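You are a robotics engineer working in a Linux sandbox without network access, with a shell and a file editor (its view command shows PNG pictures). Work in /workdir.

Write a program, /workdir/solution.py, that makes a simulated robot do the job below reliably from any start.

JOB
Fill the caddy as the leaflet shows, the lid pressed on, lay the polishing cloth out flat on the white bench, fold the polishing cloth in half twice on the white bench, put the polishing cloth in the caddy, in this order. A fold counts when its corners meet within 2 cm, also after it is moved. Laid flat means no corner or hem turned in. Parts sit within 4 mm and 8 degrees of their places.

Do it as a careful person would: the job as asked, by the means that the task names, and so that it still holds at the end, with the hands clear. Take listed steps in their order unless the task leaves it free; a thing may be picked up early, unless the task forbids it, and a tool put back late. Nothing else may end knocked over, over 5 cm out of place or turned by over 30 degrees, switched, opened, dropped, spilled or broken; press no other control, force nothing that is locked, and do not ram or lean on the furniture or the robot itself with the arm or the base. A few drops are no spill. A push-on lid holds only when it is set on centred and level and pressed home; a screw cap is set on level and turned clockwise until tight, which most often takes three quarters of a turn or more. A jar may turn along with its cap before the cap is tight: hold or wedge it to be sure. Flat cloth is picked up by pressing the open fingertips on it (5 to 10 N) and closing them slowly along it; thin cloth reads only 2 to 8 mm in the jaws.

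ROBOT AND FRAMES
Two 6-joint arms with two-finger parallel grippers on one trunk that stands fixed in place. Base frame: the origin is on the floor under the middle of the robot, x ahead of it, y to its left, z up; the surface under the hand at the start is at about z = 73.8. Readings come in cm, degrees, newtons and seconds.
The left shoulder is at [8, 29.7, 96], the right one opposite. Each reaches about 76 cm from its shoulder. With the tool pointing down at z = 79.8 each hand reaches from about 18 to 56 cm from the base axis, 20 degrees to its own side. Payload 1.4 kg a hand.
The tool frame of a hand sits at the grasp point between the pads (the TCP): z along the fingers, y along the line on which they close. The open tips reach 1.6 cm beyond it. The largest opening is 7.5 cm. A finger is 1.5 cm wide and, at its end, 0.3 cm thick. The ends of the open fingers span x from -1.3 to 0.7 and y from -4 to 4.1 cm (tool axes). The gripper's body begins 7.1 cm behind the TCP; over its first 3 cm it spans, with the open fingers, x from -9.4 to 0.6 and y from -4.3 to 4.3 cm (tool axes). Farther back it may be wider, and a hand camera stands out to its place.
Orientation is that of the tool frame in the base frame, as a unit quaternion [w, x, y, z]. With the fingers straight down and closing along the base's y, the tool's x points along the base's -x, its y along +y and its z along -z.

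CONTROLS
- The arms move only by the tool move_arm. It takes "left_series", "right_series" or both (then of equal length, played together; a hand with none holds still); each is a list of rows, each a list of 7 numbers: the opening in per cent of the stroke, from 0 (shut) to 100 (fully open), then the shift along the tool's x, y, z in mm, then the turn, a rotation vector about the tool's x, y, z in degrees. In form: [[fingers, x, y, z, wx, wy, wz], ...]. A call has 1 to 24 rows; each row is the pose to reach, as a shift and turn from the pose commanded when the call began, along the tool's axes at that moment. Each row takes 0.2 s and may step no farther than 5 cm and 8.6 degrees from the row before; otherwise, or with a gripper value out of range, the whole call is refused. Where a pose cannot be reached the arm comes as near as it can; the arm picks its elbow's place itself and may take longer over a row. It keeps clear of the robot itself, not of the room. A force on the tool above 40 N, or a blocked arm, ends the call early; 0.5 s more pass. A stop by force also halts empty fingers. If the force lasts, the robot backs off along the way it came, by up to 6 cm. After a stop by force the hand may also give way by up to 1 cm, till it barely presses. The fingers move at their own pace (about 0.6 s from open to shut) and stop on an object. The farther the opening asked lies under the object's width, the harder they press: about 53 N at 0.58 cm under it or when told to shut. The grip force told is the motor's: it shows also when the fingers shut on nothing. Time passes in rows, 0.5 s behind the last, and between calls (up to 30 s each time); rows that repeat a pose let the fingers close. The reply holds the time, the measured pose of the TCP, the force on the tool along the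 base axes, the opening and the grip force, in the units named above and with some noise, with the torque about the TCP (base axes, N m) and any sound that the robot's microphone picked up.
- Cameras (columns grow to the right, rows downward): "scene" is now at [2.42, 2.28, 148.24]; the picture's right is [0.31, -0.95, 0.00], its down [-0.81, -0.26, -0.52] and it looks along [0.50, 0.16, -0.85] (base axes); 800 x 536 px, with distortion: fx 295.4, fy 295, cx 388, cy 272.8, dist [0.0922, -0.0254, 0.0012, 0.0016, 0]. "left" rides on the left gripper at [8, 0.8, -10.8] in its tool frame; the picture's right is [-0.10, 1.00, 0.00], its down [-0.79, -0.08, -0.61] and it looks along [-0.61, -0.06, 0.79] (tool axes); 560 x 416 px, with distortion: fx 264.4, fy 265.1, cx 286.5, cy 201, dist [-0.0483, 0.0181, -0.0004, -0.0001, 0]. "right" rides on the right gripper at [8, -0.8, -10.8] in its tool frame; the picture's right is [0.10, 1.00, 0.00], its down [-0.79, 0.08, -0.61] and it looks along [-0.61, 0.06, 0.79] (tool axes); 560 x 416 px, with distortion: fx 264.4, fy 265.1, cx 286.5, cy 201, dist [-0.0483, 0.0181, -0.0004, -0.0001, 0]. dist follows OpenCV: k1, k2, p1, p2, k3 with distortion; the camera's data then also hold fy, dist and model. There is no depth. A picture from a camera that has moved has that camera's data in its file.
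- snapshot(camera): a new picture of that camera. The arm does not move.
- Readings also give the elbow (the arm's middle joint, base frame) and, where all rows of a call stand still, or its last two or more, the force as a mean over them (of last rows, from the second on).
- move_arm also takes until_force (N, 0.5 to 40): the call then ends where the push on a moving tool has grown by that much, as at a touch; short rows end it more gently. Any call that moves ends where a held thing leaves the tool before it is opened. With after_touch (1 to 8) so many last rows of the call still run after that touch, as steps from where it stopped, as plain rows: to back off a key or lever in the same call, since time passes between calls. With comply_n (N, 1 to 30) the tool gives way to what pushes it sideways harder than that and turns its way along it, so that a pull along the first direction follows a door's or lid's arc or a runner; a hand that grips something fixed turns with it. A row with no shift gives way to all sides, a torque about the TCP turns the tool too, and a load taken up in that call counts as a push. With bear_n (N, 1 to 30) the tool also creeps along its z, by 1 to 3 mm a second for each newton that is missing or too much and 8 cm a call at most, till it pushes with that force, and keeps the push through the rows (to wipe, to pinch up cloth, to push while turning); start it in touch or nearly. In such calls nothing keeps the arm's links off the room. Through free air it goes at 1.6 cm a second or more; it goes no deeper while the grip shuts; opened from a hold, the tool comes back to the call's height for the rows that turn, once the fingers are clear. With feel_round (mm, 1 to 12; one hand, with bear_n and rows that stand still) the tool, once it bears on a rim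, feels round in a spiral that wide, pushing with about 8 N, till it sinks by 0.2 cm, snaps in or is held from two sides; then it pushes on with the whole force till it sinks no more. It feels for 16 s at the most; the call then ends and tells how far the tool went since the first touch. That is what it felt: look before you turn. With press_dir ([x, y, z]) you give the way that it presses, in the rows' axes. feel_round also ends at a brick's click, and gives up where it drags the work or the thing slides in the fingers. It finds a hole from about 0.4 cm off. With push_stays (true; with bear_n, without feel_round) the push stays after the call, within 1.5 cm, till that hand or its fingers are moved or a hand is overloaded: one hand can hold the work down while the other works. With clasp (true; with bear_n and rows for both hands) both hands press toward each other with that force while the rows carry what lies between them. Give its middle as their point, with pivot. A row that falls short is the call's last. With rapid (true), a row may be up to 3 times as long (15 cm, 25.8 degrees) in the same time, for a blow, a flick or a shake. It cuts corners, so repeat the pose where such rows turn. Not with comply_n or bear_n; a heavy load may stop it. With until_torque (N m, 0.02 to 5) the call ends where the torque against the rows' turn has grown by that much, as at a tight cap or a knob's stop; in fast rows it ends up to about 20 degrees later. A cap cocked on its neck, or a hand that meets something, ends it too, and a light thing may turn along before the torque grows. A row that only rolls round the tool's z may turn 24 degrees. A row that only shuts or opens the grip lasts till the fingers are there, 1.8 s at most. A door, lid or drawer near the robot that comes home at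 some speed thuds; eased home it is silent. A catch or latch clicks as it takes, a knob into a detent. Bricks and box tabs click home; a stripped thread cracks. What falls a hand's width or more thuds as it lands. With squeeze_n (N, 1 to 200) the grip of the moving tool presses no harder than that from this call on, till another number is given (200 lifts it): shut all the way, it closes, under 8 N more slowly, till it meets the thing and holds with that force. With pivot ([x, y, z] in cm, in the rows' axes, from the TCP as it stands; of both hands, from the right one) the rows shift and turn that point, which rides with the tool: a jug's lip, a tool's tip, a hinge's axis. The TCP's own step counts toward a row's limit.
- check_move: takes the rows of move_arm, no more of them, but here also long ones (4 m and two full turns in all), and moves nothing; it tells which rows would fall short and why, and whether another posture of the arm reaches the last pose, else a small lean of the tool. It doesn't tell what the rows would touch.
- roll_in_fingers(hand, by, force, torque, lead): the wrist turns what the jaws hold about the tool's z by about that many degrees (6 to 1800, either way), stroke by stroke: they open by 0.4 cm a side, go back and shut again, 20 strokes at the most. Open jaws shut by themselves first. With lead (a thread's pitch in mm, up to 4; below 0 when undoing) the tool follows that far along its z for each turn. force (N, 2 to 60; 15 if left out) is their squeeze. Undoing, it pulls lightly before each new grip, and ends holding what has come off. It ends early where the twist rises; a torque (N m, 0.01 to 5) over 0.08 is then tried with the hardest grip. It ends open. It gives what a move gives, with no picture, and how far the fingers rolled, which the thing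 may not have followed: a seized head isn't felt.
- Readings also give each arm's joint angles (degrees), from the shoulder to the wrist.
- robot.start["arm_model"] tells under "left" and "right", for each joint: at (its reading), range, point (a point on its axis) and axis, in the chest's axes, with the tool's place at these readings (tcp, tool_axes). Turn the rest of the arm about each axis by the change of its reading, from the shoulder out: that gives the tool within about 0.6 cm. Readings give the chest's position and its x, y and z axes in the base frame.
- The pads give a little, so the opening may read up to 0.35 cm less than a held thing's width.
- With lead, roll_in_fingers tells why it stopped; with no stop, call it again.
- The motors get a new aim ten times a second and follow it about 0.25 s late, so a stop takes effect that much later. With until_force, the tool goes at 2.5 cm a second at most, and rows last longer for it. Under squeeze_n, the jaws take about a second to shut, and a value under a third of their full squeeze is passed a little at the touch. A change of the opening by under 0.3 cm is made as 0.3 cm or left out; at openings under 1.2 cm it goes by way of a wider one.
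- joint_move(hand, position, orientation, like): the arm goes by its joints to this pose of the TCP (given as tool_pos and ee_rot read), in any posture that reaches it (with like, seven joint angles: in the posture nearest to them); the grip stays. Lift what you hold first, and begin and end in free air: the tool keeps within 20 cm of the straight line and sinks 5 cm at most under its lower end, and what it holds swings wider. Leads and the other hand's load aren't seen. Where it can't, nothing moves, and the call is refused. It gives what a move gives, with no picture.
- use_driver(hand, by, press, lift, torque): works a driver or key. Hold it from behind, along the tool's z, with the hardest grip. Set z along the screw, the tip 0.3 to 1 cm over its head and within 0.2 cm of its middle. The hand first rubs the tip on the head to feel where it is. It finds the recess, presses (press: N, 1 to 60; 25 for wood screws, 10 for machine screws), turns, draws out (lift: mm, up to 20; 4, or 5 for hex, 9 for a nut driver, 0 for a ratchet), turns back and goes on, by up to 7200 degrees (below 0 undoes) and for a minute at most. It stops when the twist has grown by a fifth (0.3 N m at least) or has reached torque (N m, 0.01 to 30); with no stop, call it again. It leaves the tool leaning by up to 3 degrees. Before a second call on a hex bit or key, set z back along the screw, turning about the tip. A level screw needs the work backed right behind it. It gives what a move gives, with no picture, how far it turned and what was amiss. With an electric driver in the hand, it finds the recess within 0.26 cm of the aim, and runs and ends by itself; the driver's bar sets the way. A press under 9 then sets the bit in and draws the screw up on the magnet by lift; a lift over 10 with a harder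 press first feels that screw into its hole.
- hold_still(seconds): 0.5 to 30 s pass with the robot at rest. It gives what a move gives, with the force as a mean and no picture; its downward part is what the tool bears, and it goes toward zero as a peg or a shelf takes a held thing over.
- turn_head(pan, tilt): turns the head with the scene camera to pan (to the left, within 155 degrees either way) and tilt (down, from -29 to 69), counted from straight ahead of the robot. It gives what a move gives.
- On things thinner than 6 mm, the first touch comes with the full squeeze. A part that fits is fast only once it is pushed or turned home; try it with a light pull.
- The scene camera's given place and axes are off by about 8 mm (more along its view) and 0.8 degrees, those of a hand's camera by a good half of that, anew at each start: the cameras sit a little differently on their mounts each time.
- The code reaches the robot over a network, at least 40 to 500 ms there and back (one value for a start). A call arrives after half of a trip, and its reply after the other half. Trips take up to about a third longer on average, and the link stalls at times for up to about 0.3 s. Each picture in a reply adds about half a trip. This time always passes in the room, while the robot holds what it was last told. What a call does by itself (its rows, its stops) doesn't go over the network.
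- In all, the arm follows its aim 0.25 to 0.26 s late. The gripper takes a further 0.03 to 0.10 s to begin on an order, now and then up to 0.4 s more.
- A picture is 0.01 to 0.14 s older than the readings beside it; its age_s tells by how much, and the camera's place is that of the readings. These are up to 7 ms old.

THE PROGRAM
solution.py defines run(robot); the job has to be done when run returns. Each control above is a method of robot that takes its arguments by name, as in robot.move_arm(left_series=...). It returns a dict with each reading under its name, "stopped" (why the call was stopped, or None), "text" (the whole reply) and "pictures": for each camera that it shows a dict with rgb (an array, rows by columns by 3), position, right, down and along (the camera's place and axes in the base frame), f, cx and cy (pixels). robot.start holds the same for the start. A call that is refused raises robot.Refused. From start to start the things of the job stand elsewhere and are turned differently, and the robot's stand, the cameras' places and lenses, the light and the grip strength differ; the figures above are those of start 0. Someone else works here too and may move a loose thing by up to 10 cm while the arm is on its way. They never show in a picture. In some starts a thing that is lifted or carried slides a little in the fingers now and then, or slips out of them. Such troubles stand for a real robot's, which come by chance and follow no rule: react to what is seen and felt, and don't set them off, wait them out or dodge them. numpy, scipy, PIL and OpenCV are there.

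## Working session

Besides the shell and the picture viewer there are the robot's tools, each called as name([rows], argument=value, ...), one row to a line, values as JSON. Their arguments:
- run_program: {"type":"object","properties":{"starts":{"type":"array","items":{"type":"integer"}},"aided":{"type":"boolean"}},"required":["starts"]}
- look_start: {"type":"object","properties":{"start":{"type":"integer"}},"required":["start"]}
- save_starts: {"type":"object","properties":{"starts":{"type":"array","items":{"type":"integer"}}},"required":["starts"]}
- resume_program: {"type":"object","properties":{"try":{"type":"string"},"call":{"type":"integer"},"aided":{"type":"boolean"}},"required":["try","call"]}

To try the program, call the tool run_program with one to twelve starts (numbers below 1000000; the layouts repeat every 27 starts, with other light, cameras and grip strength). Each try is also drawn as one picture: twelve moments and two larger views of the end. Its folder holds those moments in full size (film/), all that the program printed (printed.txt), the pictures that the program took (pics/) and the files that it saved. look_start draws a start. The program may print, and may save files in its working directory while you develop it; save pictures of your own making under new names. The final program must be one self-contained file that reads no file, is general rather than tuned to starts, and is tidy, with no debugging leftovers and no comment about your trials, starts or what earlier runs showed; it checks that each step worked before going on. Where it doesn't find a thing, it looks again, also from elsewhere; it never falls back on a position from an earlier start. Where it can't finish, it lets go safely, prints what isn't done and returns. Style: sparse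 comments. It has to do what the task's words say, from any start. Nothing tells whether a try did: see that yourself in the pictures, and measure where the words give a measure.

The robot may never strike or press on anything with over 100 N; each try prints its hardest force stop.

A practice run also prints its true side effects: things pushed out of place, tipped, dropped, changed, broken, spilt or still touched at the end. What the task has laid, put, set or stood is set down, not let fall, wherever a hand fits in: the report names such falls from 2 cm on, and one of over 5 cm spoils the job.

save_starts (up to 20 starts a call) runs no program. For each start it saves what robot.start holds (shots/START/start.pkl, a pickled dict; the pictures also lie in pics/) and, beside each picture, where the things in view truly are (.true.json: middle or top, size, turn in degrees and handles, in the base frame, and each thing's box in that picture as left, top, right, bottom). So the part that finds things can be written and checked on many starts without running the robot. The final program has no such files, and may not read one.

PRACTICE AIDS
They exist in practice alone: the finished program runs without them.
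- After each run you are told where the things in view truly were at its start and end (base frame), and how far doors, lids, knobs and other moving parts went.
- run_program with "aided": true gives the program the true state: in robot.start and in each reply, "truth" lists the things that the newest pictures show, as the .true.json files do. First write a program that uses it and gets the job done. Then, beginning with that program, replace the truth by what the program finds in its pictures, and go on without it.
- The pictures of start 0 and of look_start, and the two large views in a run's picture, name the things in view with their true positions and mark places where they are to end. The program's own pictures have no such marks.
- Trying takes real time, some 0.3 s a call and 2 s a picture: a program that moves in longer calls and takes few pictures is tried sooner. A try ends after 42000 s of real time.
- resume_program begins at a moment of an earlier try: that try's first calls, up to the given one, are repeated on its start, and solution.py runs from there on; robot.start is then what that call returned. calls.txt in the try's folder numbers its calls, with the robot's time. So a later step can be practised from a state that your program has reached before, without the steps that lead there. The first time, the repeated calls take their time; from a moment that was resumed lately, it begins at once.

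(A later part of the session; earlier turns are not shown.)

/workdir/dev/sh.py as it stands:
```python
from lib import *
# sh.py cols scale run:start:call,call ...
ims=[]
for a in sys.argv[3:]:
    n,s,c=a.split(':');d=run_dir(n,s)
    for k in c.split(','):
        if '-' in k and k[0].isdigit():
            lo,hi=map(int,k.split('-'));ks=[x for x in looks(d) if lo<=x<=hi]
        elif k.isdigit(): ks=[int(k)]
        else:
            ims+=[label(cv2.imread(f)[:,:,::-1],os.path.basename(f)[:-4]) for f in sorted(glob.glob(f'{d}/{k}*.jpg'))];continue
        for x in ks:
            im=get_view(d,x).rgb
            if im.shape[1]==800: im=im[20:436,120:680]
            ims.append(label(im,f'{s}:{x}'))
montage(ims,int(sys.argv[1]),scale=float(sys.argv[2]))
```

run_program(starts=[255,263,264,265,266,267,268,269,270,271,272,273], aided=true)

```text
start 255: the program ran to its end; ended at 332 s after 244 calls; force stops 0; side effects: none; picture: runs/139_start255/film.png
truly, at the start (base frame, cm): caddy middle [54.9, -23.7, 75.8], turned -92.0 degrees; beeswax tin middle [47.8, -2.1, 76.5], turned 151.0 degrees; round wax brush middle [65.9, 7.0, 79.8], turned -70.0 degrees; small oil flask middle [36.9, 10.6, 78.4], turned -22.0 degrees; cork block middle [43.4, 9.9, 76.7], turned -169.0 degrees; tin lid middle [62.6, 24.2, 74.8], turned 97.0 degrees; polishing cloth middle [47.9, 31.0, 76.1], its own corners [[51.7, 28.7, 74.4], [55.8, 34.8, 76.2], [45.5, 33.2, 79.6], [35.4, 24.7, 74.4]], 26% lying open; white bench top [65.2, 10.0, 74.3], turned -83.0 degrees; caddy top [50.9, -23.6, 74.9], turned -92.0 degrees; brush stand middle [60.0, -3.8, 75.5], turned -83.0 degrees
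truly, at the end (base frame, cm): caddy middle [54.9, -23.7, 75.8], turned -92.0 degrees; beeswax tin middle [66.1, -17.0, 77.1], turned 65.0 degrees; round wax brush middle [65.8, -22.2, 80.4], turned -123.0 degrees; small oil flask middle [65.7, -26.6, 79.0], turned -24.0 degrees; cork block middle [65.4, -32.1, 77.3], turned 87.0 degrees; tin lid middle [66.1, -17.0, 79.0], turned 46.0 degrees; polishing cloth middle [47.9, 31.0, 76.1], its own corners [[51.7, 28.7, 74.4], [55.8, 34.8, 76.2], [45.5, 33.2, 79.6], [35.4, 24.7, 74.4]], 26% lying open; white bench top [65.2, 10.0, 74.3], turned -83.0 degrees; caddy top [50.9, -23.5, 74.9], turned -92.0 degrees
26:the tin has slipped tin@53 lid@108 121:the place for the brush wasn't reached brush@157 flask@189 cork@242 MEET [ 7.6 14.2] all 22.8 xy 22.8 real 405s

start 263: the program ran to its end; ended at 197 s after 149 calls; force stops 0; side effects: none; picture: runs/139_start263/film.png
truly, at the start (base frame, cm): caddy middle [54.7, -29.8, 75.8], turned -99.0 degrees; beeswax tin middle [55.5, 11.2, 76.5], turned 168.0 degrees; round wax brush middle [65.0, -6.9, 79.8], turned -145.0 degrees; small oil flask middle [67.5, 3.7, 78.4], turned -41.0 degrees; cork block middle [44.9, -8.5, 76.7], turned 156.0 degrees; tin lid middle [49.4, 1.6, 74.8], turned 81.0 degrees; polishing cloth middle [46.5, 22.4, 76.4], its own corners [[51.8, 20.7, 74.4], [56.8, 24.5, 77.0], [46.6, 27.8, 77.2], [34.5, 20.6, 74.4]], 21% lying open; white bench top [63.6, 0.8, 74.3], turned -89.0 degrees; caddy top [50.8, -29.2, 74.9], turned -99.0 degrees; brush stand middle [56.9, -12.3, 75.5], turned -89.0 degrees
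truly, at the end (base frame, cm): caddy middle [54.7, -29.8, 75.8], turned -99.0 degrees; beeswax tin middle [66.3, -24.3, 77.1], turned 130.0 degrees; round wax brush middle [65.8, -29.4, 80.4], turned -162.0 degrees; small oil flask middle [65.0, -33.9, 79.0], turned -29.0 degrees; cork block middle [64.2, -39.2, 77.3], turned 81.0 degrees; tin lid middle [66.3, -24.3, 79.0], turned 44.0 degrees; polishing cloth middle [46.5, 22.4, 76.4], its own corners [[51.8, 20.7, 74.4], [56.8, 24.5, 77.0], [46.6, 27.8, 77.2], [34.5, 20.6, 74.4]], 21% lying open; white bench top [63.6, 0.8, 74.3], turned -89.0 degrees; caddy top [50.8, -29.2, 74.9], turned -99.0 degrees
tin@37 lid@61 brush@89 flask@110 cork@147 MEET [ 6.8 14.4] all 22.8 xy 22.6 real 253s

start 264: the program ran to its end; ended at 206 s after 163 calls; force stops 0; side effects: none; picture: runs/139_start264/film.png
truly, at the start (base frame, cm): caddy middle [48.9, -29.8, 75.0], turned 85.0 degrees; beeswax tin middle [57.4, 13.4, 75.7], turned -168.0 degrees; round wax brush middle [56.5, -3.1, 79.0], turned -52.0 degrees; small oil flask middle [39.2, 1.6, 77.6], turned 110.0 degrees; cork block middle [48.6, -1.1, 75.9], turned -41.0 degrees; tin lid middle [36.3, 15.2, 74.0], turned 3.0 degrees; polishing cloth middle [41.7, 32.4, 75.8], its own corners [[44.0, 28.5, 73.6], [51.4, 32.6, 75.3], [41.0, 37.0, 74.9], [31.4, 27.8, 73.6]], 19% lying open; white bench top [59.1, 3.0, 73.5], turned -87.0 degrees; caddy top [52.8, -30.2, 74.1], turned 85.0 degrees; brush stand middle [52.9, -10.3, 74.7], turned -87.0 degrees
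truly, at the end (base frame, cm): caddy middle [48.9, -29.8, 75.0], turned 85.0 degrees; beeswax tin middle [37.4, -35.9, 76.3], turned 137.0 degrees; round wax brush middle [37.9, -30.8, 79.6], turned -87.0 degrees; small oil flask middle [38.2, -26.4, 78.2], turned 115.0 degrees; cork block middle [38.9, -21.0, 76.5], turned -95.0 degrees; tin lid middle [37.4, -35.9, 78.2], turned -73.0 degrees; polishing cloth middle [41.7, 32.4, 75.8], its own corners [[44.0, 28.5, 73.6], [51.4, 32.6, 75.3], [41.0, 37.0, 74.9], [31.4, 27.8, 73.6]], 19% lying open; white bench top [59.1, 3.0, 73.5], turned -87.0 degrees; caddy top [52.9, -30.1, 74.1], turned 85.0 degrees
tin@42 lid@74 brush@95 flask@117 cork@161 MEET [12.6 11.3] all 20.6 xy 20.6 real 275s

start 265: the program ran to its end; ended at 275 s after 187 calls; force stops 0; side effects: none; picture: runs/139_start265/film.png
truly, at the start (base frame, cm): caddy middle [37.8, -38.7, 75.8], turned -92.0 degrees; beeswax tin middle [59.3, -17.8, 76.5], turned -5.0 degrees; round wax brush middle [40.4, -19.7, 79.8], turned 166.0 degrees; small oil flask middle [34.5, -13.6, 78.5], turned -110.0 degrees; cork block middle [64.3, 2.1, 76.7], turned 156.0 degrees; tin lid middle [40.7, 4.2, 74.9], turned -155.0 degrees; polishing cloth middle [47.4, 19.4, 77.0], its own corners [[50.7, 15.6, 74.4], [56.8, 23.1, 77.3], [46.9, 23.5, 76.8], [34.1, 18.7, 74.4]], 22% lying open; white bench top [58.3, -10.1, 74.3], turned -98.0 degrees; caddy top [33.8, -38.5, 74.9], turned -92.0 degrees; brush stand middle [49.7, -22.1, 75.5], turned -98.0 degrees
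truly, at the end (base frame, cm): caddy middle [37.8, -38.7, 75.8], turned -92.0 degrees; beeswax tin middle [48.7, -31.8, 77.1], turned -50.0 degrees; round wax brush middle [48.8, -37.0, 80.4], turned 144.0 degrees; small oil flask middle [48.6, -41.6, 79.1], turned 168.0 degrees; cork block middle [48.5, -46.9, 77.3], turned 88.0 degrees; tin lid middle [48.7, -31.8, 79.0], turned 113.0 degrees; polishing cloth middle [47.4, 19.4, 77.0], its own corners [[50.7, 15.6, 74.4], [56.8, 23.1, 77.3], [46.9, 23.5, 76.8], [34.1, 18.7, 74.4]], 22% lying open; white bench top [58.3, -10.1, 74.3], turned -98.0 degrees; caddy top [33.8, -38.5, 74.9], turned -92.0 degrees
27:the tin has slipped 33:the tin wasn't where it had been seen tin@61 lid@98 brush@121 flask@141 cork@185 MEET [10.1 13.9] all 23.3 xy 23.1 real 343s

start 266: the program ran to its end; ended at 196 s after 148 calls; force stops 0; side effects: none; picture: runs/139_start266/film.png
truly, at the start (base frame, cm): caddy middle [40.2, -31.9, 74.9], turned -76.0 degrees; beeswax tin middle [32.4, -8.9, 75.6], turned 139.0 degrees; round wax brush middle [50.6, 0.8, 78.9], turned 162.0 degrees; small oil flask middle [23.0, -8.2, 77.6], turned -94.0 degrees; cork block middle [41.1, -1.0, 75.8], turned 49.0 degrees; tin lid middle [25.3, 3.2, 74.0], turned 42.0 degrees; polishing cloth middle [29.2, 25.9, 75.7], its own corners [[32.8, 21.6, 73.5], [36.8, 27.2, 74.1], [27.1, 28.2, 78.5], [17.3, 21.0, 73.5]], 22% lying open; white bench top [52.4, 2.7, 73.4], turned -84.0 degrees; caddy top [36.3, -32.8, 74.0], turned -76.0 degrees; brush stand middle [46.9, -11.0, 74.6], turned -84.0 degrees
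truly, at the end (base frame, cm): caddy middle [40.2, -31.9, 74.9], turned -77.0 degrees; beeswax tin middle [48.9, -22.5, 76.2], turned 114.0 degrees; round wax brush middle [50.3, -27.3, 79.5], turned 137.0 degrees; small oil flask middle [51.3, -31.8, 78.2], turned 150.0 degrees; cork block middle [52.7, -37.0, 76.4], turned -76.0 degrees; tin lid middle [48.9, -22.5, 78.1], turned -14.0 degrees; polishing cloth middle [29.2, 25.9, 75.7], its own corners [[32.8, 21.6, 73.5], [36.8, 27.2, 74.1], [27.1, 28.2, 78.5], [17.3, 21.0, 73.5]], 22% lying open; white bench top [52.4, 2.7, 73.4], turned -84.0 degrees; caddy top [36.3, -32.8, 74.0], turned -77.0 degrees
tin@42 lid@79 brush@97 flask@122 cork@146 MEET [ 6.9 13.1] all 20.5 xy 20.5 real 265s

start 267: the program ran to its end; ended at 243 s after 180 calls; force stops 0; side effects: none; picture: runs/139_start267/film.png
truly, at the start (base frame, cm): caddy middle [50.5, -26.0, 75.4], turned -94.0 degrees; beeswax tin middle [57.3, 11.7, 76.1], turned -14.0 degrees; round wax brush middle [46.6, 6.0, 79.4], turned 156.0 degrees; small oil flask middle [40.7, 11.5, 78.0], turned -110.0 degrees; cork block middle [37.3, -1.6, 76.3], turned -166.0 degrees; tin lid middle [55.4, 1.6, 74.4], turned 165.0 degrees; polishing cloth middle [33.7, 31.6, 76.0], its own corners [[36.4, 28.2, 74.0], [41.2, 34.3, 76.2], [33.4, 33.9, 80.6], [21.6, 28.8, 74.0]], 22% lying open; white bench top [56.8, 5.0, 73.9], turned -88.0 degrees; caddy top [46.5, -25.7, 74.5], turned -94.0 degrees; brush stand middle [50.4, -8.2, 75.1], turned -88.0 degrees
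truly, at the end (base frame, cm): caddy middle [50.5, -26.0, 75.4], turned -94.0 degrees; beeswax tin middle [61.7, -19.6, 76.7], turned -59.0 degrees; round wax brush middle [61.5, -24.7, 80.0], turned 121.0 degrees; small oil flask middle [61.1, -29.4, 78.6], turned -105.0 degrees; cork block middle [60.6, -34.7, 76.9], turned 85.0 degrees; tin lid middle [61.7, -19.6, 78.6], turned 130.0 degrees; polishing cloth middle [33.7, 31.6, 76.0], its own corners [[36.4, 28.2, 74.0], [41.2, 34.3, 76.2], [33.4, 33.9, 80.6], [21.6, 28.8, 74.0]], 22% lying open; white bench top [56.8, 5.0, 73.9], turned -88.0 degrees; caddy top [46.5, -25.7, 74.5], turned -94.0 degrees
tin@45 lid@81 brush@114 flask@133 cork@178 MEET [ 8.1 14.5] all 20.5 xy 20.4 real 314s

start 268: the program ran to its end; ended at 328 s after 237 calls; force stops 0; side effects: none; picture: runs/139_start268/film.png
truly, at the start (base frame, cm): caddy middle [55.5, -10.3, 75.5], turned -68.0 degrees; beeswax tin middle [47.1, 21.1, 76.2], turned -92.0 degrees; round wax brush middle [49.2, 6.9, 79.5], turned -82.0 degrees; small oil flask middle [53.1, 31.2, 78.2], turned 85.0 degrees; cork block middle [57.8, 18.7, 76.4], turned -178.0 degrees; tin lid middle [38.9, 32.1, 74.6], turned -63.0 degrees; polishing cloth middle [33.8, 46.8, 75.9], its own corners [[37.6, 44.6, 74.1], [41.2, 51.4, 75.5], [32.2, 49.4, 79.7], [23.4, 39.8, 74.1]], 25% lying open; white bench top [60.8, 22.2, 74.0], turned -76.0 degrees; caddy top [51.8, -11.8, 74.6], turned -68.0 degrees; brush stand middle [57.2, 8.0, 75.2], turned -76.0 degrees
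truly, at the end (base frame, cm): caddy middle [55.5, -10.3, 75.5], turned -68.0 degrees; beeswax tin middle [62.7, 0.4, 76.8], turned -109.0 degrees; round wax brush middle [64.7, -4.5, 80.1], turned -102.0 degrees; small oil flask middle [66.5, -8.7, 78.8], turned 74.0 degrees; cork block middle [68.5, -13.5, 77.0], turned 114.0 degrees; tin lid middle [62.7, 0.4, 78.7], turned -133.0 degrees; polishing cloth middle [33.8, 46.8, 75.9], its own corners [[37.6, 44.6, 74.1], [41.2, 51.4, 75.5], [32.2, 49.4, 79.7], [23.4, 39.8, 74.1]], 25% lying open; white bench top [60.8, 22.2, 74.0], turned -76.0 degrees; caddy top [51.8, -11.8, 74.6], turned -68.0 degrees
tin@44 lid@82 brush@113 flask@166 cork@234 MEET [ 7.8 14.2] all 21.3 xy 21.2 real 404s

start 269: the program ran to its end; ended at 223 s after 168 calls; force stops 0; side effects: none; picture: runs/139_start269/film.png
truly, at the start (base frame, cm): caddy middle [42.2, -24.4, 74.6], turned -91.0 degrees; beeswax tin middle [62.1, 17.8, 75.3], turned -78.0 degrees; round wax brush middle [69.2, -3.2, 78.6], turned -22.0 degrees; small oil flask middle [35.1, 2.4, 77.3], turned 157.0 degrees; cork block middle [51.9, 9.9, 75.5], turned 74.0 degrees; tin lid middle [63.3, 1.6, 73.7], turned -91.0 degrees; polishing cloth middle [44.7, 38.6, 75.7], its own corners [[48.3, 34.2, 73.2], [55.5, 38.8, 74.3], [44.3, 43.8, 75.9], [32.5, 37.0, 73.2]], 19% lying open; white bench top [63.0, 4.8, 73.1], turned -99.0 degrees; caddy top [38.2, -24.3, 73.7], turned -91.0 degrees; brush stand middle [54.1, -6.9, 74.3], turned -99.0 degrees
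truly, at the end (base frame, cm): caddy middle [42.2, -24.4, 74.6], turned -91.0 degrees; beeswax tin middle [53.2, -17.5, 75.9], turned -118.0 degrees; round wax brush middle [53.2, -22.6, 79.2], turned -33.0 degrees; small oil flask middle [53.0, -27.2, 77.9], turned 55.0 degrees; cork block middle [53.0, -32.7, 76.1], turned 88.0 degrees; tin lid middle [53.2, -17.5, 77.8], turned -103.0 degrees; polishing cloth middle [44.7, 38.6, 75.7], its own corners [[48.3, 34.2, 73.2], [55.5, 38.8, 74.3], [44.3, 43.8, 75.9], [32.5, 37.0, 73.2]], 19% lying open; white bench top [63.0, 4.8, 73.1], turned -99.0 degrees; caddy top [38.2, -24.3, 73.7], turned -91.0 degrees
tin@52 lid@89 brush@120 flask@144 cork@166 MEET [ 8.6 13.9] all 23.1 xy 23.1 real 280s

start 270: the program ran to its end; ended at 286 s after 214 calls; force stops 0; side effects: none; picture: runs/139_start270/film.png
truly, at the start (base frame, cm): caddy middle [46.2, -12.1, 74.7], turned -82.0 degrees; beeswax tin middle [56.1, 29.7, 75.4], turned 144.0 degrees; round wax brush middle [44.3, 9.9, 78.7], turned -113.0 degrees; small oil flask middle [62.3, 19.0, 77.4], turned -163.0 degrees; cork block middle [32.2, 19.9, 75.6], turned 8.0 degrees; tin lid middle [47.4, 19.7, 73.8], turned -8.0 degrees; polishing cloth middle [40.2, 47.3, 75.3], its own corners [[43.9, 43.3, 73.3], [48.3, 48.9, 75.1], [37.1, 49.9, 78.1], [27.5, 44.0, 73.3]], 22% lying open; white bench top [57.0, 19.7, 73.2], turned -81.0 degrees; caddy top [42.2, -12.6, 73.8], turned -82.0 degrees; brush stand middle [52.2, 5.8, 74.4], turned -81.0 degrees; leaflet middle [76.8, 28.8, 86.5], turned -86.0 degrees
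truly, at the end (base frame, cm): caddy middle [46.2, -12.1, 74.7], turned -82.0 degrees; beeswax tin middle [56.0, -3.6, 76.0], turned 110.0 degrees; round wax brush middle [56.6, -8.7, 79.3], turned -139.0 degrees; small oil flask middle [57.3, -13.2, 78.0], turned -156.0 degrees; cork block middle [57.9, -18.4, 76.2], turned -84.0 degrees; tin lid middle [56.0, -3.6, 77.9], turned -22.0 degrees; polishing cloth middle [40.2, 47.3, 75.3], its own corners [[43.9, 43.3, 73.3], [48.3, 48.9, 75.1], [37.1, 49.9, 78.1], [27.5, 44.0, 73.3]], 22% lying open; white bench top [57.0, 19.7, 73.2], turned -81.0 degrees; caddy top [42.2, -12.6, 73.8], turned -82.0 degrees
tin@48 lid@83 brush@120 flask@180 cork@212 MEET [ 7.3 12.2] all 21.4 xy 21.4 real 355s

start 271: the program ran to its end; ended at 196 s after 145 calls; force stops 0; side effects: none; picture: runs/139_start271/film.png
truly, at the start (base frame, cm): caddy middle [57.6, -25.3, 75.3], turned 84.0 degrees; beeswax tin middle [39.9, 17.4, 76.0], turned 6.0 degrees; round wax brush middle [66.3, 0.0, 79.3], turned 35.0 degrees; small oil flask middle [38.0, -6.7, 77.9], turned 163.0 degrees; cork block middle [42.2, 6.4, 76.2], turned 29.0 degrees; tin lid middle [54.7, 7.5, 74.3], turned -123.0 degrees; polishing cloth middle [43.7, 34.3, 76.2], its own corners [[47.2, 31.8, 73.9], [53.9, 35.9, 75.5], [45.5, 39.7, 75.7], [31.7, 33.5, 73.9]], 21% lying open; white bench top [63.7, 6.3, 73.8], turned -85.0 degrees; caddy top [61.6, -25.8, 74.4], turned 84.0 degrees; sawdust sack middle [44.5, -72.1, 82.9]; black bag middle [24.3, -76.8, 80.2]; brush stand middle [63.5, -3.5, 75.0], turned -76.0 degrees
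truly, at the end (base frame, cm): caddy middle [57.6, -25.3, 75.3], turned 84.0 degrees; beeswax tin middle [46.1, -31.5, 76.6], turned -50.0 degrees; round wax brush middle [46.6, -26.3, 79.9], turned 9.0 degrees; small oil flask middle [47.3, -21.7, 78.5], turned 167.0 degrees; cork block middle [47.6, -16.4, 76.8], turned -97.0 degrees; tin lid middle [46.1, -31.5, 78.5], turned -159.0 degrees; polishing cloth middle [43.7, 34.3, 76.2], its own corners [[47.2, 31.8, 73.9], [53.9, 35.9, 75.5], [45.5, 39.7, 75.7], [31.7, 33.5, 73.9]], 21% lying open; white bench top [63.7, 6.3, 73.8], turned -85.0 degrees; caddy top [61.6, -25.8, 74.4], turned 84.0 degrees
tin@36 lid@60 brush@83 flask@109 cork@143 MEET [ 8.  15.2] all 22.4 xy 22.3 real 254s

start 272: the program ran to its end; ended at 1113 s after 824 calls; force stops 0; side effects: none; picture: runs/139_start272/film.png
truly, at the start (base frame, cm): caddy middle [26.8, -52.5, 75.4], turned 68.0 degrees; beeswax tin middle [38.2, -18.4, 76.1], turned -167.0 degrees; round wax brush middle [53.4, -19.3, 79.4], turned 17.0 degrees; small oil flask middle [28.1, -30.6, 78.1], turned 9.0 degrees; cork block middle [41.6, -31.0, 76.3], turned -120.0 degrees; tin lid middle [34.0, -8.0, 74.5], turned 152.0 degrees; polishing cloth middle [53.7, 6.4, 76.1], its own corners [[54.5, 0.0, 74.0], [61.5, 0.0, 75.4], [57.8, 9.8, 74.8], [43.5, 9.5, 74.0]], 19% lying open; white bench top [52.1, -30.3, 73.9], turned -122.0 degrees; caddy top [30.5, -54.0, 74.5], turned 68.0 degrees; brush stand middle [39.3, -37.7, 75.1], turned -122.0 degrees; leaflet middle [64.8, -48.5, 87.2], turned -119.0 degrees
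truly, at the end (base frame, cm): caddy middle [26.3, -52.7, 75.4], turned 69.0 degrees; beeswax tin middle [13.6, -55.4, 76.7], turned 111.0 degrees; round wax brush middle [15.5, -50.6, 80.0], turned -14.0 degrees; small oil flask middle [17.0, -46.6, 78.7], turned 129.0 degrees; cork block middle [19.0, -41.6, 76.9], turned -111.0 degrees; tin lid middle [13.6, -55.4, 78.6], turned 41.0 degrees; polishing cloth middle [53.7, 6.4, 76.1], its own corners [[54.5, 0.0, 74.0], [61.5, 0.0, 75.4], [57.8, 9.8, 74.8], [43.5, 9.5, 74.0]], 19% lying open; white bench top [52.1, -30.3, 73.9], turned -122.0 degrees; caddy top [30.0, -54.2, 74.5], turned 69.0 degrees; sawdust sack middle [-10.1, -81.7, 83.1]; black bag middle [-29.1, -73.3, 80.3]; base block middle [-45.7, -74.2, 89.1], turned -96.0 degrees; base block middle [-46.0, -74.3, 85.9], turned -95.0 degrees; base block middle [-46.4, -74.5, 82.7], turned -100.0 degrees; base block middle [-46.7, -74.6, 79.5], turned -93.0 degrees
tin@33 lid@143 brush@168 234:the flask didn't go into its pocket 315:the flask didn't go into its pocket 394:the flask didn't go into its pocket 479:the flask didn't go into its pocket 567:the flask didn't go into its pocket 650:the flask didn't go into its pocket 735:the flask didn't go into its pocket flask@785 cork@821 MEET [ 7.1 14.3] all 20.4 xy 20.4 real 1211s

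start 273: the program ran to its end; ended at 259 s after 153 calls; force stops 0; side effects: none; picture: runs/139_start273/film.png
truly, at the start (base frame, cm): caddy middle [38.9, -30.1, 75.3], turned -96.0 degrees; beeswax tin middle [38.7, -8.6, 76.0], turned 177.0 degrees; round wax brush middle [37.3, -0.1, 79.3], turned -103.0 degrees; small oil flask middle [54.3, -4.5, 77.9], turned -39.0 degrees; cork block middle [45.6, -13.1, 76.2], turned -171.0 degrees; tin lid middle [63.9, 1.7, 74.3], turned 84.0 degrees; polishing cloth middle [48.8, 32.1, 76.0], its own corners [[54.7, 28.9, 73.9], [58.0, 35.3, 74.8], [48.8, 36.9, 78.1], [39.2, 24.1, 74.0]], 19% lying open; white bench top [60.6, -2.1, 73.8], turned -96.0 degrees; caddy top [34.9, -29.7, 74.4], turned -96.0 degrees; brush stand middle [52.3, -14.2, 75.0], turned -96.0 degrees
truly, at the end (base frame, cm): caddy middle [38.9, -30.1, 75.3], turned -96.0 degrees; beeswax tin middle [50.3, -24.1, 76.6], turned 171.0 degrees; round wax brush middle [49.7, -29.1, 79.9], turned -139.0 degrees; small oil flask middle [49.4, -33.6, 78.5], turned 126.0 degrees; cork block middle [48.8, -38.9, 76.8], turned 84.0 degrees; tin lid middle [50.3, -24.1, 78.5], turned 77.0 degrees; polishing cloth middle [48.8, 32.1, 76.0], its own corners [[54.7, 28.9, 73.9], [58.0, 35.3, 74.8], [48.8, 36.9, 78.1], [39.2, 24.1, 74.0]], 19% lying open; white bench top [60.6, -2.1, 73.8], turned -96.0 degrees; caddy top [34.9, -29.7, 74.4], turned -96.0 degrees
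tin@38 lid@66 brush@89 flask@116 cork@151 MEET [16.2  9.9] all 21.9 xy 21.9 real 296s
```

```bash
cd /workdir/dev; python t118.py brush 139; python t118.py flask 139 | head -30; ./lg 139 272 168 330 "obs" 170 | head -50
```

```text
255 r 61 1/0 1/0 .. | slip
255 r 42 1/0 1/0 0/0 1/-0 0/-0 1/-0 .. 1/1 | [0.15 0.79 0.37]
263 r 42 1/0 1/0 0/0 0/0 0/0 0/0 .. 0/0 1/0 0/1 | [-0.04  0.06 -0.51]
264 r 34 1/0 1/0 1/-0 0/-0 1/-0 0/2 .. | [ 0.19 -0.71 -0.19]
265 r 0 1/0 1/-0 1/0 1/0 1/-0 1/0 .. 0/0 | [ 0.01 -0.45 -0.4 ]
266 r 24 1/0 1/0 1/-0 1/-0 0/1 .. | [ 0.12 -0.59 -0.93]
267 r 24 1/0 0/0 0/0 0/0 1/-0 1/-0 .. 0/-0 0/-0 1/-0 0/0 | [ 0.13 -0.9  -0.78]
268 r 42 1/0 1/0 0/-0 0/-0 0/-0 1/-0 .. 0/-0 1/-0 2/-0 0/3 | [-0.06  0.87 -0.19]
269 r 57 1/0 1/0 1/1 1/1 1/1 2/1 .. 2/1 2/1 2/1 0/3 | [-0.04  0.15 -0.41]
270 r 24 1/0 4/-0 3/-1 3/-1 3/-1 4/-2 .. 3/-1 4/-1 4/-1 0/-1 | [0.05 0.44 0.24]
271 r 49 1/0 1/-0 0/-1 0/-1 0/-1 2/-1 .. 0/1 | [-0.03 -0.31 -0.6 ]
272 r 12 1/0 1/-0 1/-0 0/-0 0/-0 0/-0 .. 0/-0 0/-0 | [-0.   -0.9  -0.01]
273 r 0 1/0 0/0 0/0 0/0 1/0 0/0 .. 0/1 | [-0.02  0.86 -0.53]
255 r 42 0/0 1/-0 0/-0 1/-0 1/-0 1/-0 .. 0/-0 1/-0 1/0 0/1 | [0.12 0.84 0.26]
263 r 57 1/0 1/1 1/1 1/1 0/1 .. | [-0.03 -0.01  0.43]
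264 r 0 1/0 0/-1 0/-1 0/-1 0/-1 0/-1 .. 0/-1 | [ 0.    0.47 -0.67]
265 r 0 0/0 1/-0 1/-0 0/-0 0/0 .. | [ 0.1   0.07 -0.38]
266 r 0 0/0 1/-1 1/-1 1/-1 1/-1 0/-0 .. 0/-0 0/0 | [ 0.09  0.26 -0.24]
267 r 34 1/0 1/0 1/0 1/0 0/1 .. | [0.09 1.68 0.57]
268 r 49 1/0 1/1 1/1 1/1 1/1 1/1 .. 1/1 0/2 | [0.03 0.82 0.69]
269 r 0 0/0 1/-0 1/-0 1/-0 1/-0 1/-0 .. 0/-0 | [ 0.11  0.4  -0.44]
270 r 24 1/0 1/-1 1/-1 1/-2 1/-1 1/-1 .. 2/-2 2/-2 2/-1 0/-2 | [-0.03  0.65  1.18]
271 r 0 0/0 1/-0 1/-0 1/-0 1/-0 1/-0 .. 1/-0 1/-0 0/-0 | [-0.02  0.89  0.1 ]
272 r -24 0/0 2/-1 3/-2 4/-2 5/-2 3/-2 .. 3/-2 3/-2 5/-2 5/-2 | slip
272 r -24 1/0 2/-2 2/-2 3/-2 3/-3 5/-3 .. 3/-3 3/-3 4/-3 5/-3 | slip
272 r -24 0/0 1/-1 2/-2 4/-2 4/-2 2/-2 .. 2/-2 2/-2 3/-2 3/-2 | slip
272 r -24 0/0 2/-2 2/-2 3/-2 4/-2 4/-2 .. 3/-2 3/-3 3/-2 4/-3 | slip
272 r -24 0/0 2/-2 3/-2 3/-2 3/-2 4/-2 .. 3/-3 3/-3 4/-3 5/-3 | slip
168 220s align brush seated [ 0.05 0.04 -0. -0.9 -0.01 -100. ]
168 220s STAGE brush
168 220s PLAN flask -2.01 right -24 0 300 False
168 220s route right 37 0.49 [2.6 2.6]
169 224s follow r n8 [-0.12 -0.08 0.11 -0.11 0.18 0.02] 
171 226s follow r n3 [-0.18 0.07 0.01 0.08 0.18 -0.09] 
173 230s follow r n9 [-0.2 0.21 0.04 -0.03 0.02 -0.18] 
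173 230s at grasp [-0.08 -0.08 -0.08] [1.0, 0.2, 1.3]
175 232s follow r n3 [ 0.01 0.35 -0.01 -0.68 -0.13 -0.08] 
176 232s route right 25 0.30 [2.6 1.03]
177 235s follow r n7 [ 0.08 -0.21 -0.11 0.51 0.14 0.24] 
179 238s follow r n4 [ 0.1 0.25 0.07 -0.04 0.06 -0.18] 
180 238s align flask [-0.06 0.04 -0.02 0.18 -0.27 0.14]
181 240s follow r n4 [ 0.04 -1.53 0.06 1.87 -0.61 -0.4 ] 
182 240s align flask in [-0.37 -0.03 2.62 -0.16 0.78 0.55]
183 242s follow r n5 [ 0.05 -1.57 -0.39 2.87 -0.98 -0.34] 
184 242s align flask in [-0.46 -0.03 2.65 -0.09 1.34 0.9 ]
185 244s follow r n2 [ 0.01 0.02 0.03 -0.02 -0.04 -0.07] 
185 244s route right 7 0.30 [0.9 1.06]
186 245s follow r n2 [-0.13 -0.34 0.19 -0.42 -0.23 -0.18] 
188 247s follow r n4 [-0.08 -0. 0.08 0.15 -0.02 -0.08] 
189 247s align flask [-0.09 0.02 0.04 -0.01 0.08 -0.02]
190 249s follow r n2 [ 0.15 0.26 -0.06 0.06 -0.01 -0.05] 
191 249s align flask [-0.06 0.03 -0.05 0.1 0.19 0.02]
192 251s follow r n4 [ 0.01 -1.44 -0.39 2.24 -0.1 -0.04] 
193 251s align flask in [-0.14 0.04 2.64 0.04 0.48 0.09]
194 254s follow r n5 [-0.07 -1.43 -0.66 3.38 -0.88 -0.03] 
195 254s align flask in [-0.53 0.02 2.7 0.23 1.6 0.47]
196 256s follow r n2 [ 0.11 -0.08 -0.29 0.37 -0.07 -0.04] 
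196 256s route right 7 0.29 [0.89 1.06]
197 257s follow r n2 [-0.12 0.14 -0.08 -0.29 -0.03 0.03] 
199 259s follow r n4 [-0.15 -0.05 -0.01 0.25 0.07 -0.09] 
200 259s align flask [-0.02 0.02 0.05 0.05 -0.03 -0.1 ]
201 261s follow r n4 [ 0.29 -1.35 -0.28 2.11 -0.91 -0.15] 
202 261s align flask in [-0.26 -0.1 2.66 -0.43 0.98 0.62]
203 264s follow r n5 [ 0.12 -1.55 -0.64 3.11 -0.99 -0.07] 
204 264s align flask in [-0.38 -0.09 2.67 -0.26 1.25 0.61]
205 265s follow r n2 [ 0.14 -0.22 0.07 -0.11 -0.03 -0.18] 
205 265s route right 7 0.28 [0.93 1.06]
206 267s follow r n2 [ 0. 0.22 -0.09 -0.09 -0.19 0.07] 
208 269s follow r n4 [-0.09 -0.14 0.21 -0.07 0.09 -0.12] 
209 269s align flask [-0.04 0. -0.03 0.04 -0.2 -0.08]
210 271s follow r n4 [ 0.35 -0.89 -0.27 2.54 -1.41 0.08] 
211 271s align flask in [-0.64 -0.06 2.71 -0.33 1.92 0.6 ]
212 273s follow r n5 [ 0.09 -1.43 -0.49 3.37 -1.39 -0.07] 
213 273s align flask in [-0.67 -0.08 2.72 -0.16 1.94 0.65]
214 275s follow r n2 [-0.13 -0.1 0.12 0.24 -0.13 -0.25] 
214 275s route right 7 0.30 [0.76 1.06]
215 276s follow r n2 [ 0.17 0.11 -0.22 -0.1 0.04 0.2 ] 
217 279s follow r n4 [ 0. -0.06 0.26 -0.12 0.02 0.03] Traceback (most recent call last):
  File "/workdir/dev/t118.py", line 16, in <module>
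    v=R[k][2]['view'];v2=R[nk[0]][2]['view']
                         ~~~~~~~~~~~^^^^^^^^
KeyError: 'view'
```

```bash
cd /workdir/dev; ./lg 139 272 168 205 "follow|route" 170 | head -50; ./lg 139 272 168 900 | grep PLAN; python sh.py 3 1 139:272:174,176,180,182,189,191; cat t115.py
```

```text
168 220s obs right caddy 0.75 err [-1.11 -0.14 0.28]
168 220s obs right brush 0.85 err [-1.11 -0.09 0.28]
168 220s align brush seated [ 0.05 0.04 -0. -0.9 -0.01 -100. ]
168 220s STAGE brush
168 220s PLAN flask -2.01 right -24 0 300 False
168 220s route right 37 0.49 [2.6 2.6]
169 224s follow r n8 [-0.12 -0.08 0.11 -0.11 0.18 0.02] 
170 224s obs right cork 0.77 err [-1.02 0.1 0.28]
170 224s obs right flask 0.93 err [-0.94 0.13 0.25]
171 226s follow r n3 [-0.18 0.07 0.01 0.08 0.18 -0.09] 
172 226s obs right flask 0.90 err [-0.95 0.17 0.26]
173 230s follow r n9 [-0.2 0.21 0.04 -0.03 0.02 -0.18] 
173 230s at grasp [-0.08 -0.08 -0.08] [1.0, 0.2, 1.3]
175 232s follow r n3 [ 0.01 0.35 -0.01 -0.68 -0.13 -0.08] 
176 232s obs right flask 0.85 err [-0.95 0.13 0.43]
176 232s route right 25 0.30 [2.6 1.03]
177 235s follow r n7 [ 0.08 -0.21 -0.11 0.51 0.14 0.24] 
178 235s obs right flask 0.87 err [-1.2 0.13 0.5 ]
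178 235s obs right caddy 0.90 err [-1.12 -0.16 0.27]
179 238s follow r n4 [ 0.1 0.25 0.07 -0.04 0.06 -0.18] 
180 238s obs right flask 0.89 err [-0.95 -0.02 0.41]
180 238s obs right caddy 0.94 err [-1.11 -0.14 0.21]
180 238s align flask [-0.06 0.04 -0.02 0.18 -0.27 0.14]
181 240s follow r n4 [ 0.04 -1.53 0.06 1.87 -0.61 -0.4 ] 
182 240s obs right flask 0.81 err [-1.02 0.02 0.44]
182 240s obs right caddy 0.94 err [-1.12 -0.15 0.18]
182 240s align flask in [-0.37 -0.03 2.62 -0.16 0.78 0.55]
183 242s follow r n5 [ 0.05 -1.57 -0.39 2.87 -0.98 -0.34] 
184 242s obs right flask 0.87 err [-0.97 -0.01 0.43]
184 242s obs right caddy 0.95 err [-1.13 -0.16 0.16]
184 242s align flask in [-0.46 -0.03 2.65 -0.09 1.34 0.9 ]
185 244s follow r n2 [ 0.01 0.02 0.03 -0.02 -0.04 -0.07] 
185 244s route right 7 0.30 [0.9 1.06]
186 245s follow r n2 [-0.13 -0.34 0.19 -0.42 -0.23 -0.18] 
187 245s obs right flask 0.84 err [-0.98 0. 0.5 ]
187 245s obs right caddy 0.94 err [-1.13 -0.16 0.17]
188 247s follow r n4 [-0.08 -0. 0.08 0.15 -0.02 -0.08] 
189 247s obs right flask 0.87 err [-1.03 0.1 0.4 ]
189 247s obs right caddy 0.94 err [-1.13 -0.16 0.17]
189 247s align flask [-0.09 0.02 0.04 -0.01 0.08 -0.02]
190 249s follow r n2 [ 0.15 0.26 -0.06 0.06 -0.01 -0.05] 
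191 249s obs right flask 0.87 err [-0.91 0.08 0.52]
191 249s obs right caddy 0.93 err [-1.13 -0.15 0.17]
191 249s align flask [-0.06 0.03 -0.05 0.1 0.19 0.02]
192 251s follow r n4 [ 0.01 -1.44 -0.39 2.24 -0.1 -0.04] 
193 251s obs right flask 0.86 err [-1.03 0.09 0.42]
193 251s obs right caddy 0.94 err [-1.13 -0.15 0.15]
193 251s align flask in [-0.14 0.04 2.64 0.04 0.48 0.09]
194 254s follow r n5 [-0.07 -1.43 -0.66 3.38 -0.88 -0.03] 
195 254s obs right flask 0.86 err [-0.91 -0.01 0.46]
168 220s PLAN flask -2.01 right -24 0 300 False
243 314s PLAN flask -3.05 right -24 0 300 False
324 419s PLAN flask -4.06 right -24 0 300 False
403 519s PLAN flask -5.08 right -24 0 300 False
489 633s PLAN flask -6.09 right -24 0 300 False
577 750s PLAN flask -7.11 right -24 0 300 False
660 863s PLAN flask -8.12 right -24 0 300 False
745 979s PLAN flask -9.13 right -24 0 300 False
785 1042s PLAN cork -8.24 right -12 270 0 [ 27.43 -29.79 73.68]
801 1072s PLAN cork -5.98 right -44 270 0 False
from lib import *
import lib,re
np.set_printoptions(precision=2,suppress=True,linewidth=220)
for a in sys.argv[1:]:
    n,s,name=a.split(':');d=run_dir(n,s);R=replies(d);print(a)
    for l in open(d+'/log.txt'):
        w=l.split()
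        if len(w)>4 and w[2]=='PLAN' and w[3]==name: print(l.strip())
        if len(w)>4 and w[2]=='align' and w[3]==name:
            k=int(w[0]);t=R[k][2]['truth'];t={x['name']+('_top' if 'top' in x else ''):x for x in (t['things'] if isinstance(t,dict) else t)}
            if NAMES[name] not in t or 'caddy' not in t: continue
            c=t['caddy'];C=R[k][2]['view']['things']['caddy']
            p=C[:3,:3].T@(np.array(t[NAMES[name]]['centre'])-c['centre'])-[POCKET[name],POCKET_ROW,0]
            e=np.array(re.search(r'\[(.*?)\]',l)[1].split(),float)
            if w[4]=='in' and last[0]!='in': print(k,'before',last[1],'true',last[2],'in',e[:3],'true',p[:2])
            last=(w[4],e[:2],p[:2])Traceback (most recent call last):
  File "/workdir/dev/sh.py", line 13, in <module>
    im=get_view(d,x).rgb
       ~~~~~~~~^^^^^
  File "/workdir/dev/lib.py", line 28, in get_view
    name,k,r=replies(d)[n];cam=k['camera'];p=dict(r['pictures'][cam])
                               ~^^^^^^^^^^
KeyError: 'camera'
```

View /workdir/v/a.png

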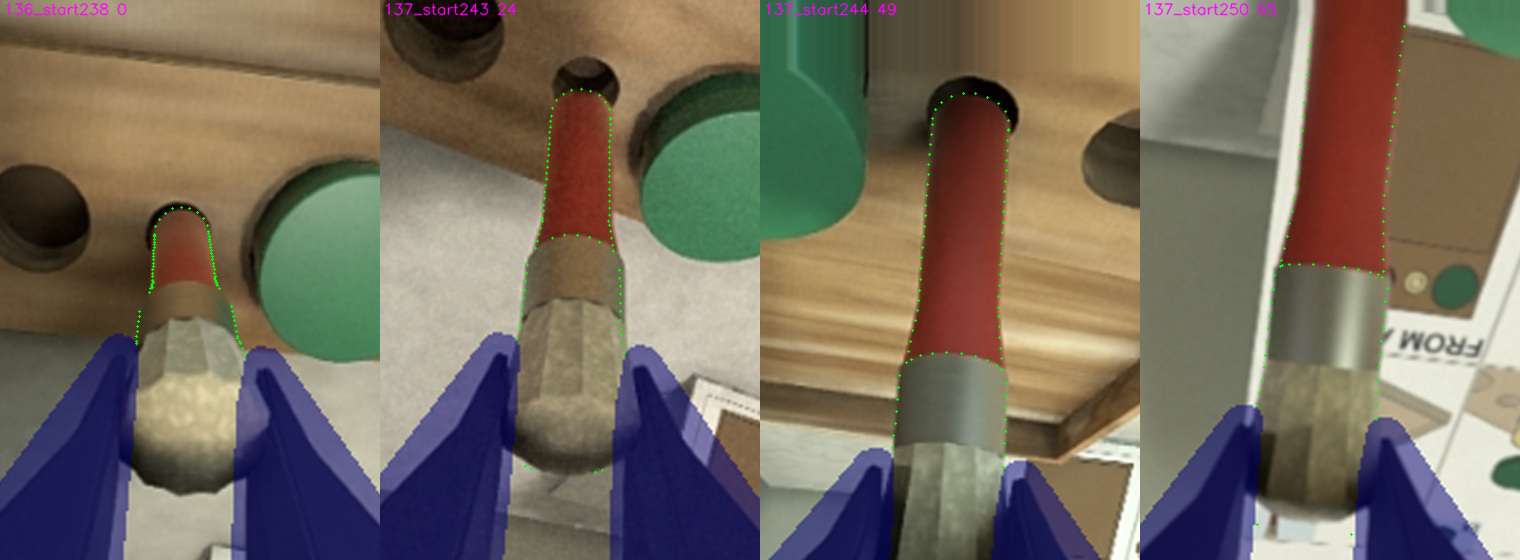

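```bash
cd /workdir/dev; python sh.py 3 1 139:272:172,176,180,182,189,191; python t115.py 139:272:flask 139:268:flask 139:270:flask 139:268:cork | cut -c1-120 | awk 'NR<12 || NR>50'
```

```text
139:272:flask
168 220s PLAN flask -2.01 right -24 0 300 False
182 before [-0.06  0.04] true [-0.18  0.19] in [-0.37 -0.03  2.62] true [-0.34  0.34]
193 before [-0.06  0.03] true [-0.28  0.16] in [-0.14  0.04  2.64] true [-0.28  0.15]
202 before [-0.02  0.02] true [-0.15  0.1 ] in [-0.26 -0.1   2.66] true [-0.28  0.15]
211 before [-0.04  0.  ] true [-0.15  0.1 ] in [-0.64 -0.06  2.71] true [-0.43  0.52]
220 before [-0.01  0.02] true [-0.01  0.04] in [-0.02  0.02  2.62] true [-0.05  0.14]
231 before [-0.03  0.05] true [-0.15  0.1 ] in [-0.46 -0.05  2.69] true [-0.35  0.34]
243 314s PLAN flask -3.05 right -24 0 300 False
261 before [-0.03  0.03] true [-0.16  0.19] in [-0.27 -0.22  2.69] true [-0.38  0.2 ]
272 before [ 0.01 -0.07] true [-0.23  0.06] in [-0.12 -0.14  2.69] true [-0.26  0.15]
745 979s PLAN flask -9.13 right -24 0 300 False
759 before [ 0.01 -0.01] true [-0.26  0.09] in [-0.13 -0.01  2.49] true [-0.15  0.13]
768 before [-0.06 -0.03] true [-0.26  0.09] in [-0.13 -0.08  2.61] true [-0.25  0.09]
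779 before [-0.01  0.02] true [-0.15  0.13] in [0.12 0.   1.69] true [-0.08 -0.06]
139:268:flask
113 149s PLAN flask -5.45 left 12 0 350 [39.99 24.47 74.03]
134 186s PLAN flask -3.31 right 49 70 60 False
160 before [-0.02  0.02] true [-0.19 -0.14] in [0.03 0.01 2.1 ] true [-0.15 -0.05]
139:270:flask
120 157s PLAN flask -4.48 left 34 350 -30 [39.27  6.25 73.07]
142 197s PLAN flask -1.34 right 24 80 90 False
167 before [-0.08  0.02] true [-0.4   0.04] in [0.05 0.06 2.16] true [-0.39  0.14]
176 before [ 0.04 -0.04] true [-0.28  0.12] in [-0.08  0.06  1.6 ] true [-0.4   0.03]
139:268:cork
166 232s PLAN cork -4.90 left 24 0 180 [42.12 14.74 74.05]
184 265s PLAN cork -2.32 right 42 90 0 False
219 before [0.08 0.03] true [-0.34  0.15] in [0.13 0.45 2.32] true [-0.24  0.44]
228 before [ 0.03 -0.01] true [-0.38  0.06] in [ 0.04 -0.03  1.91] true [-0.37  0.06]
```

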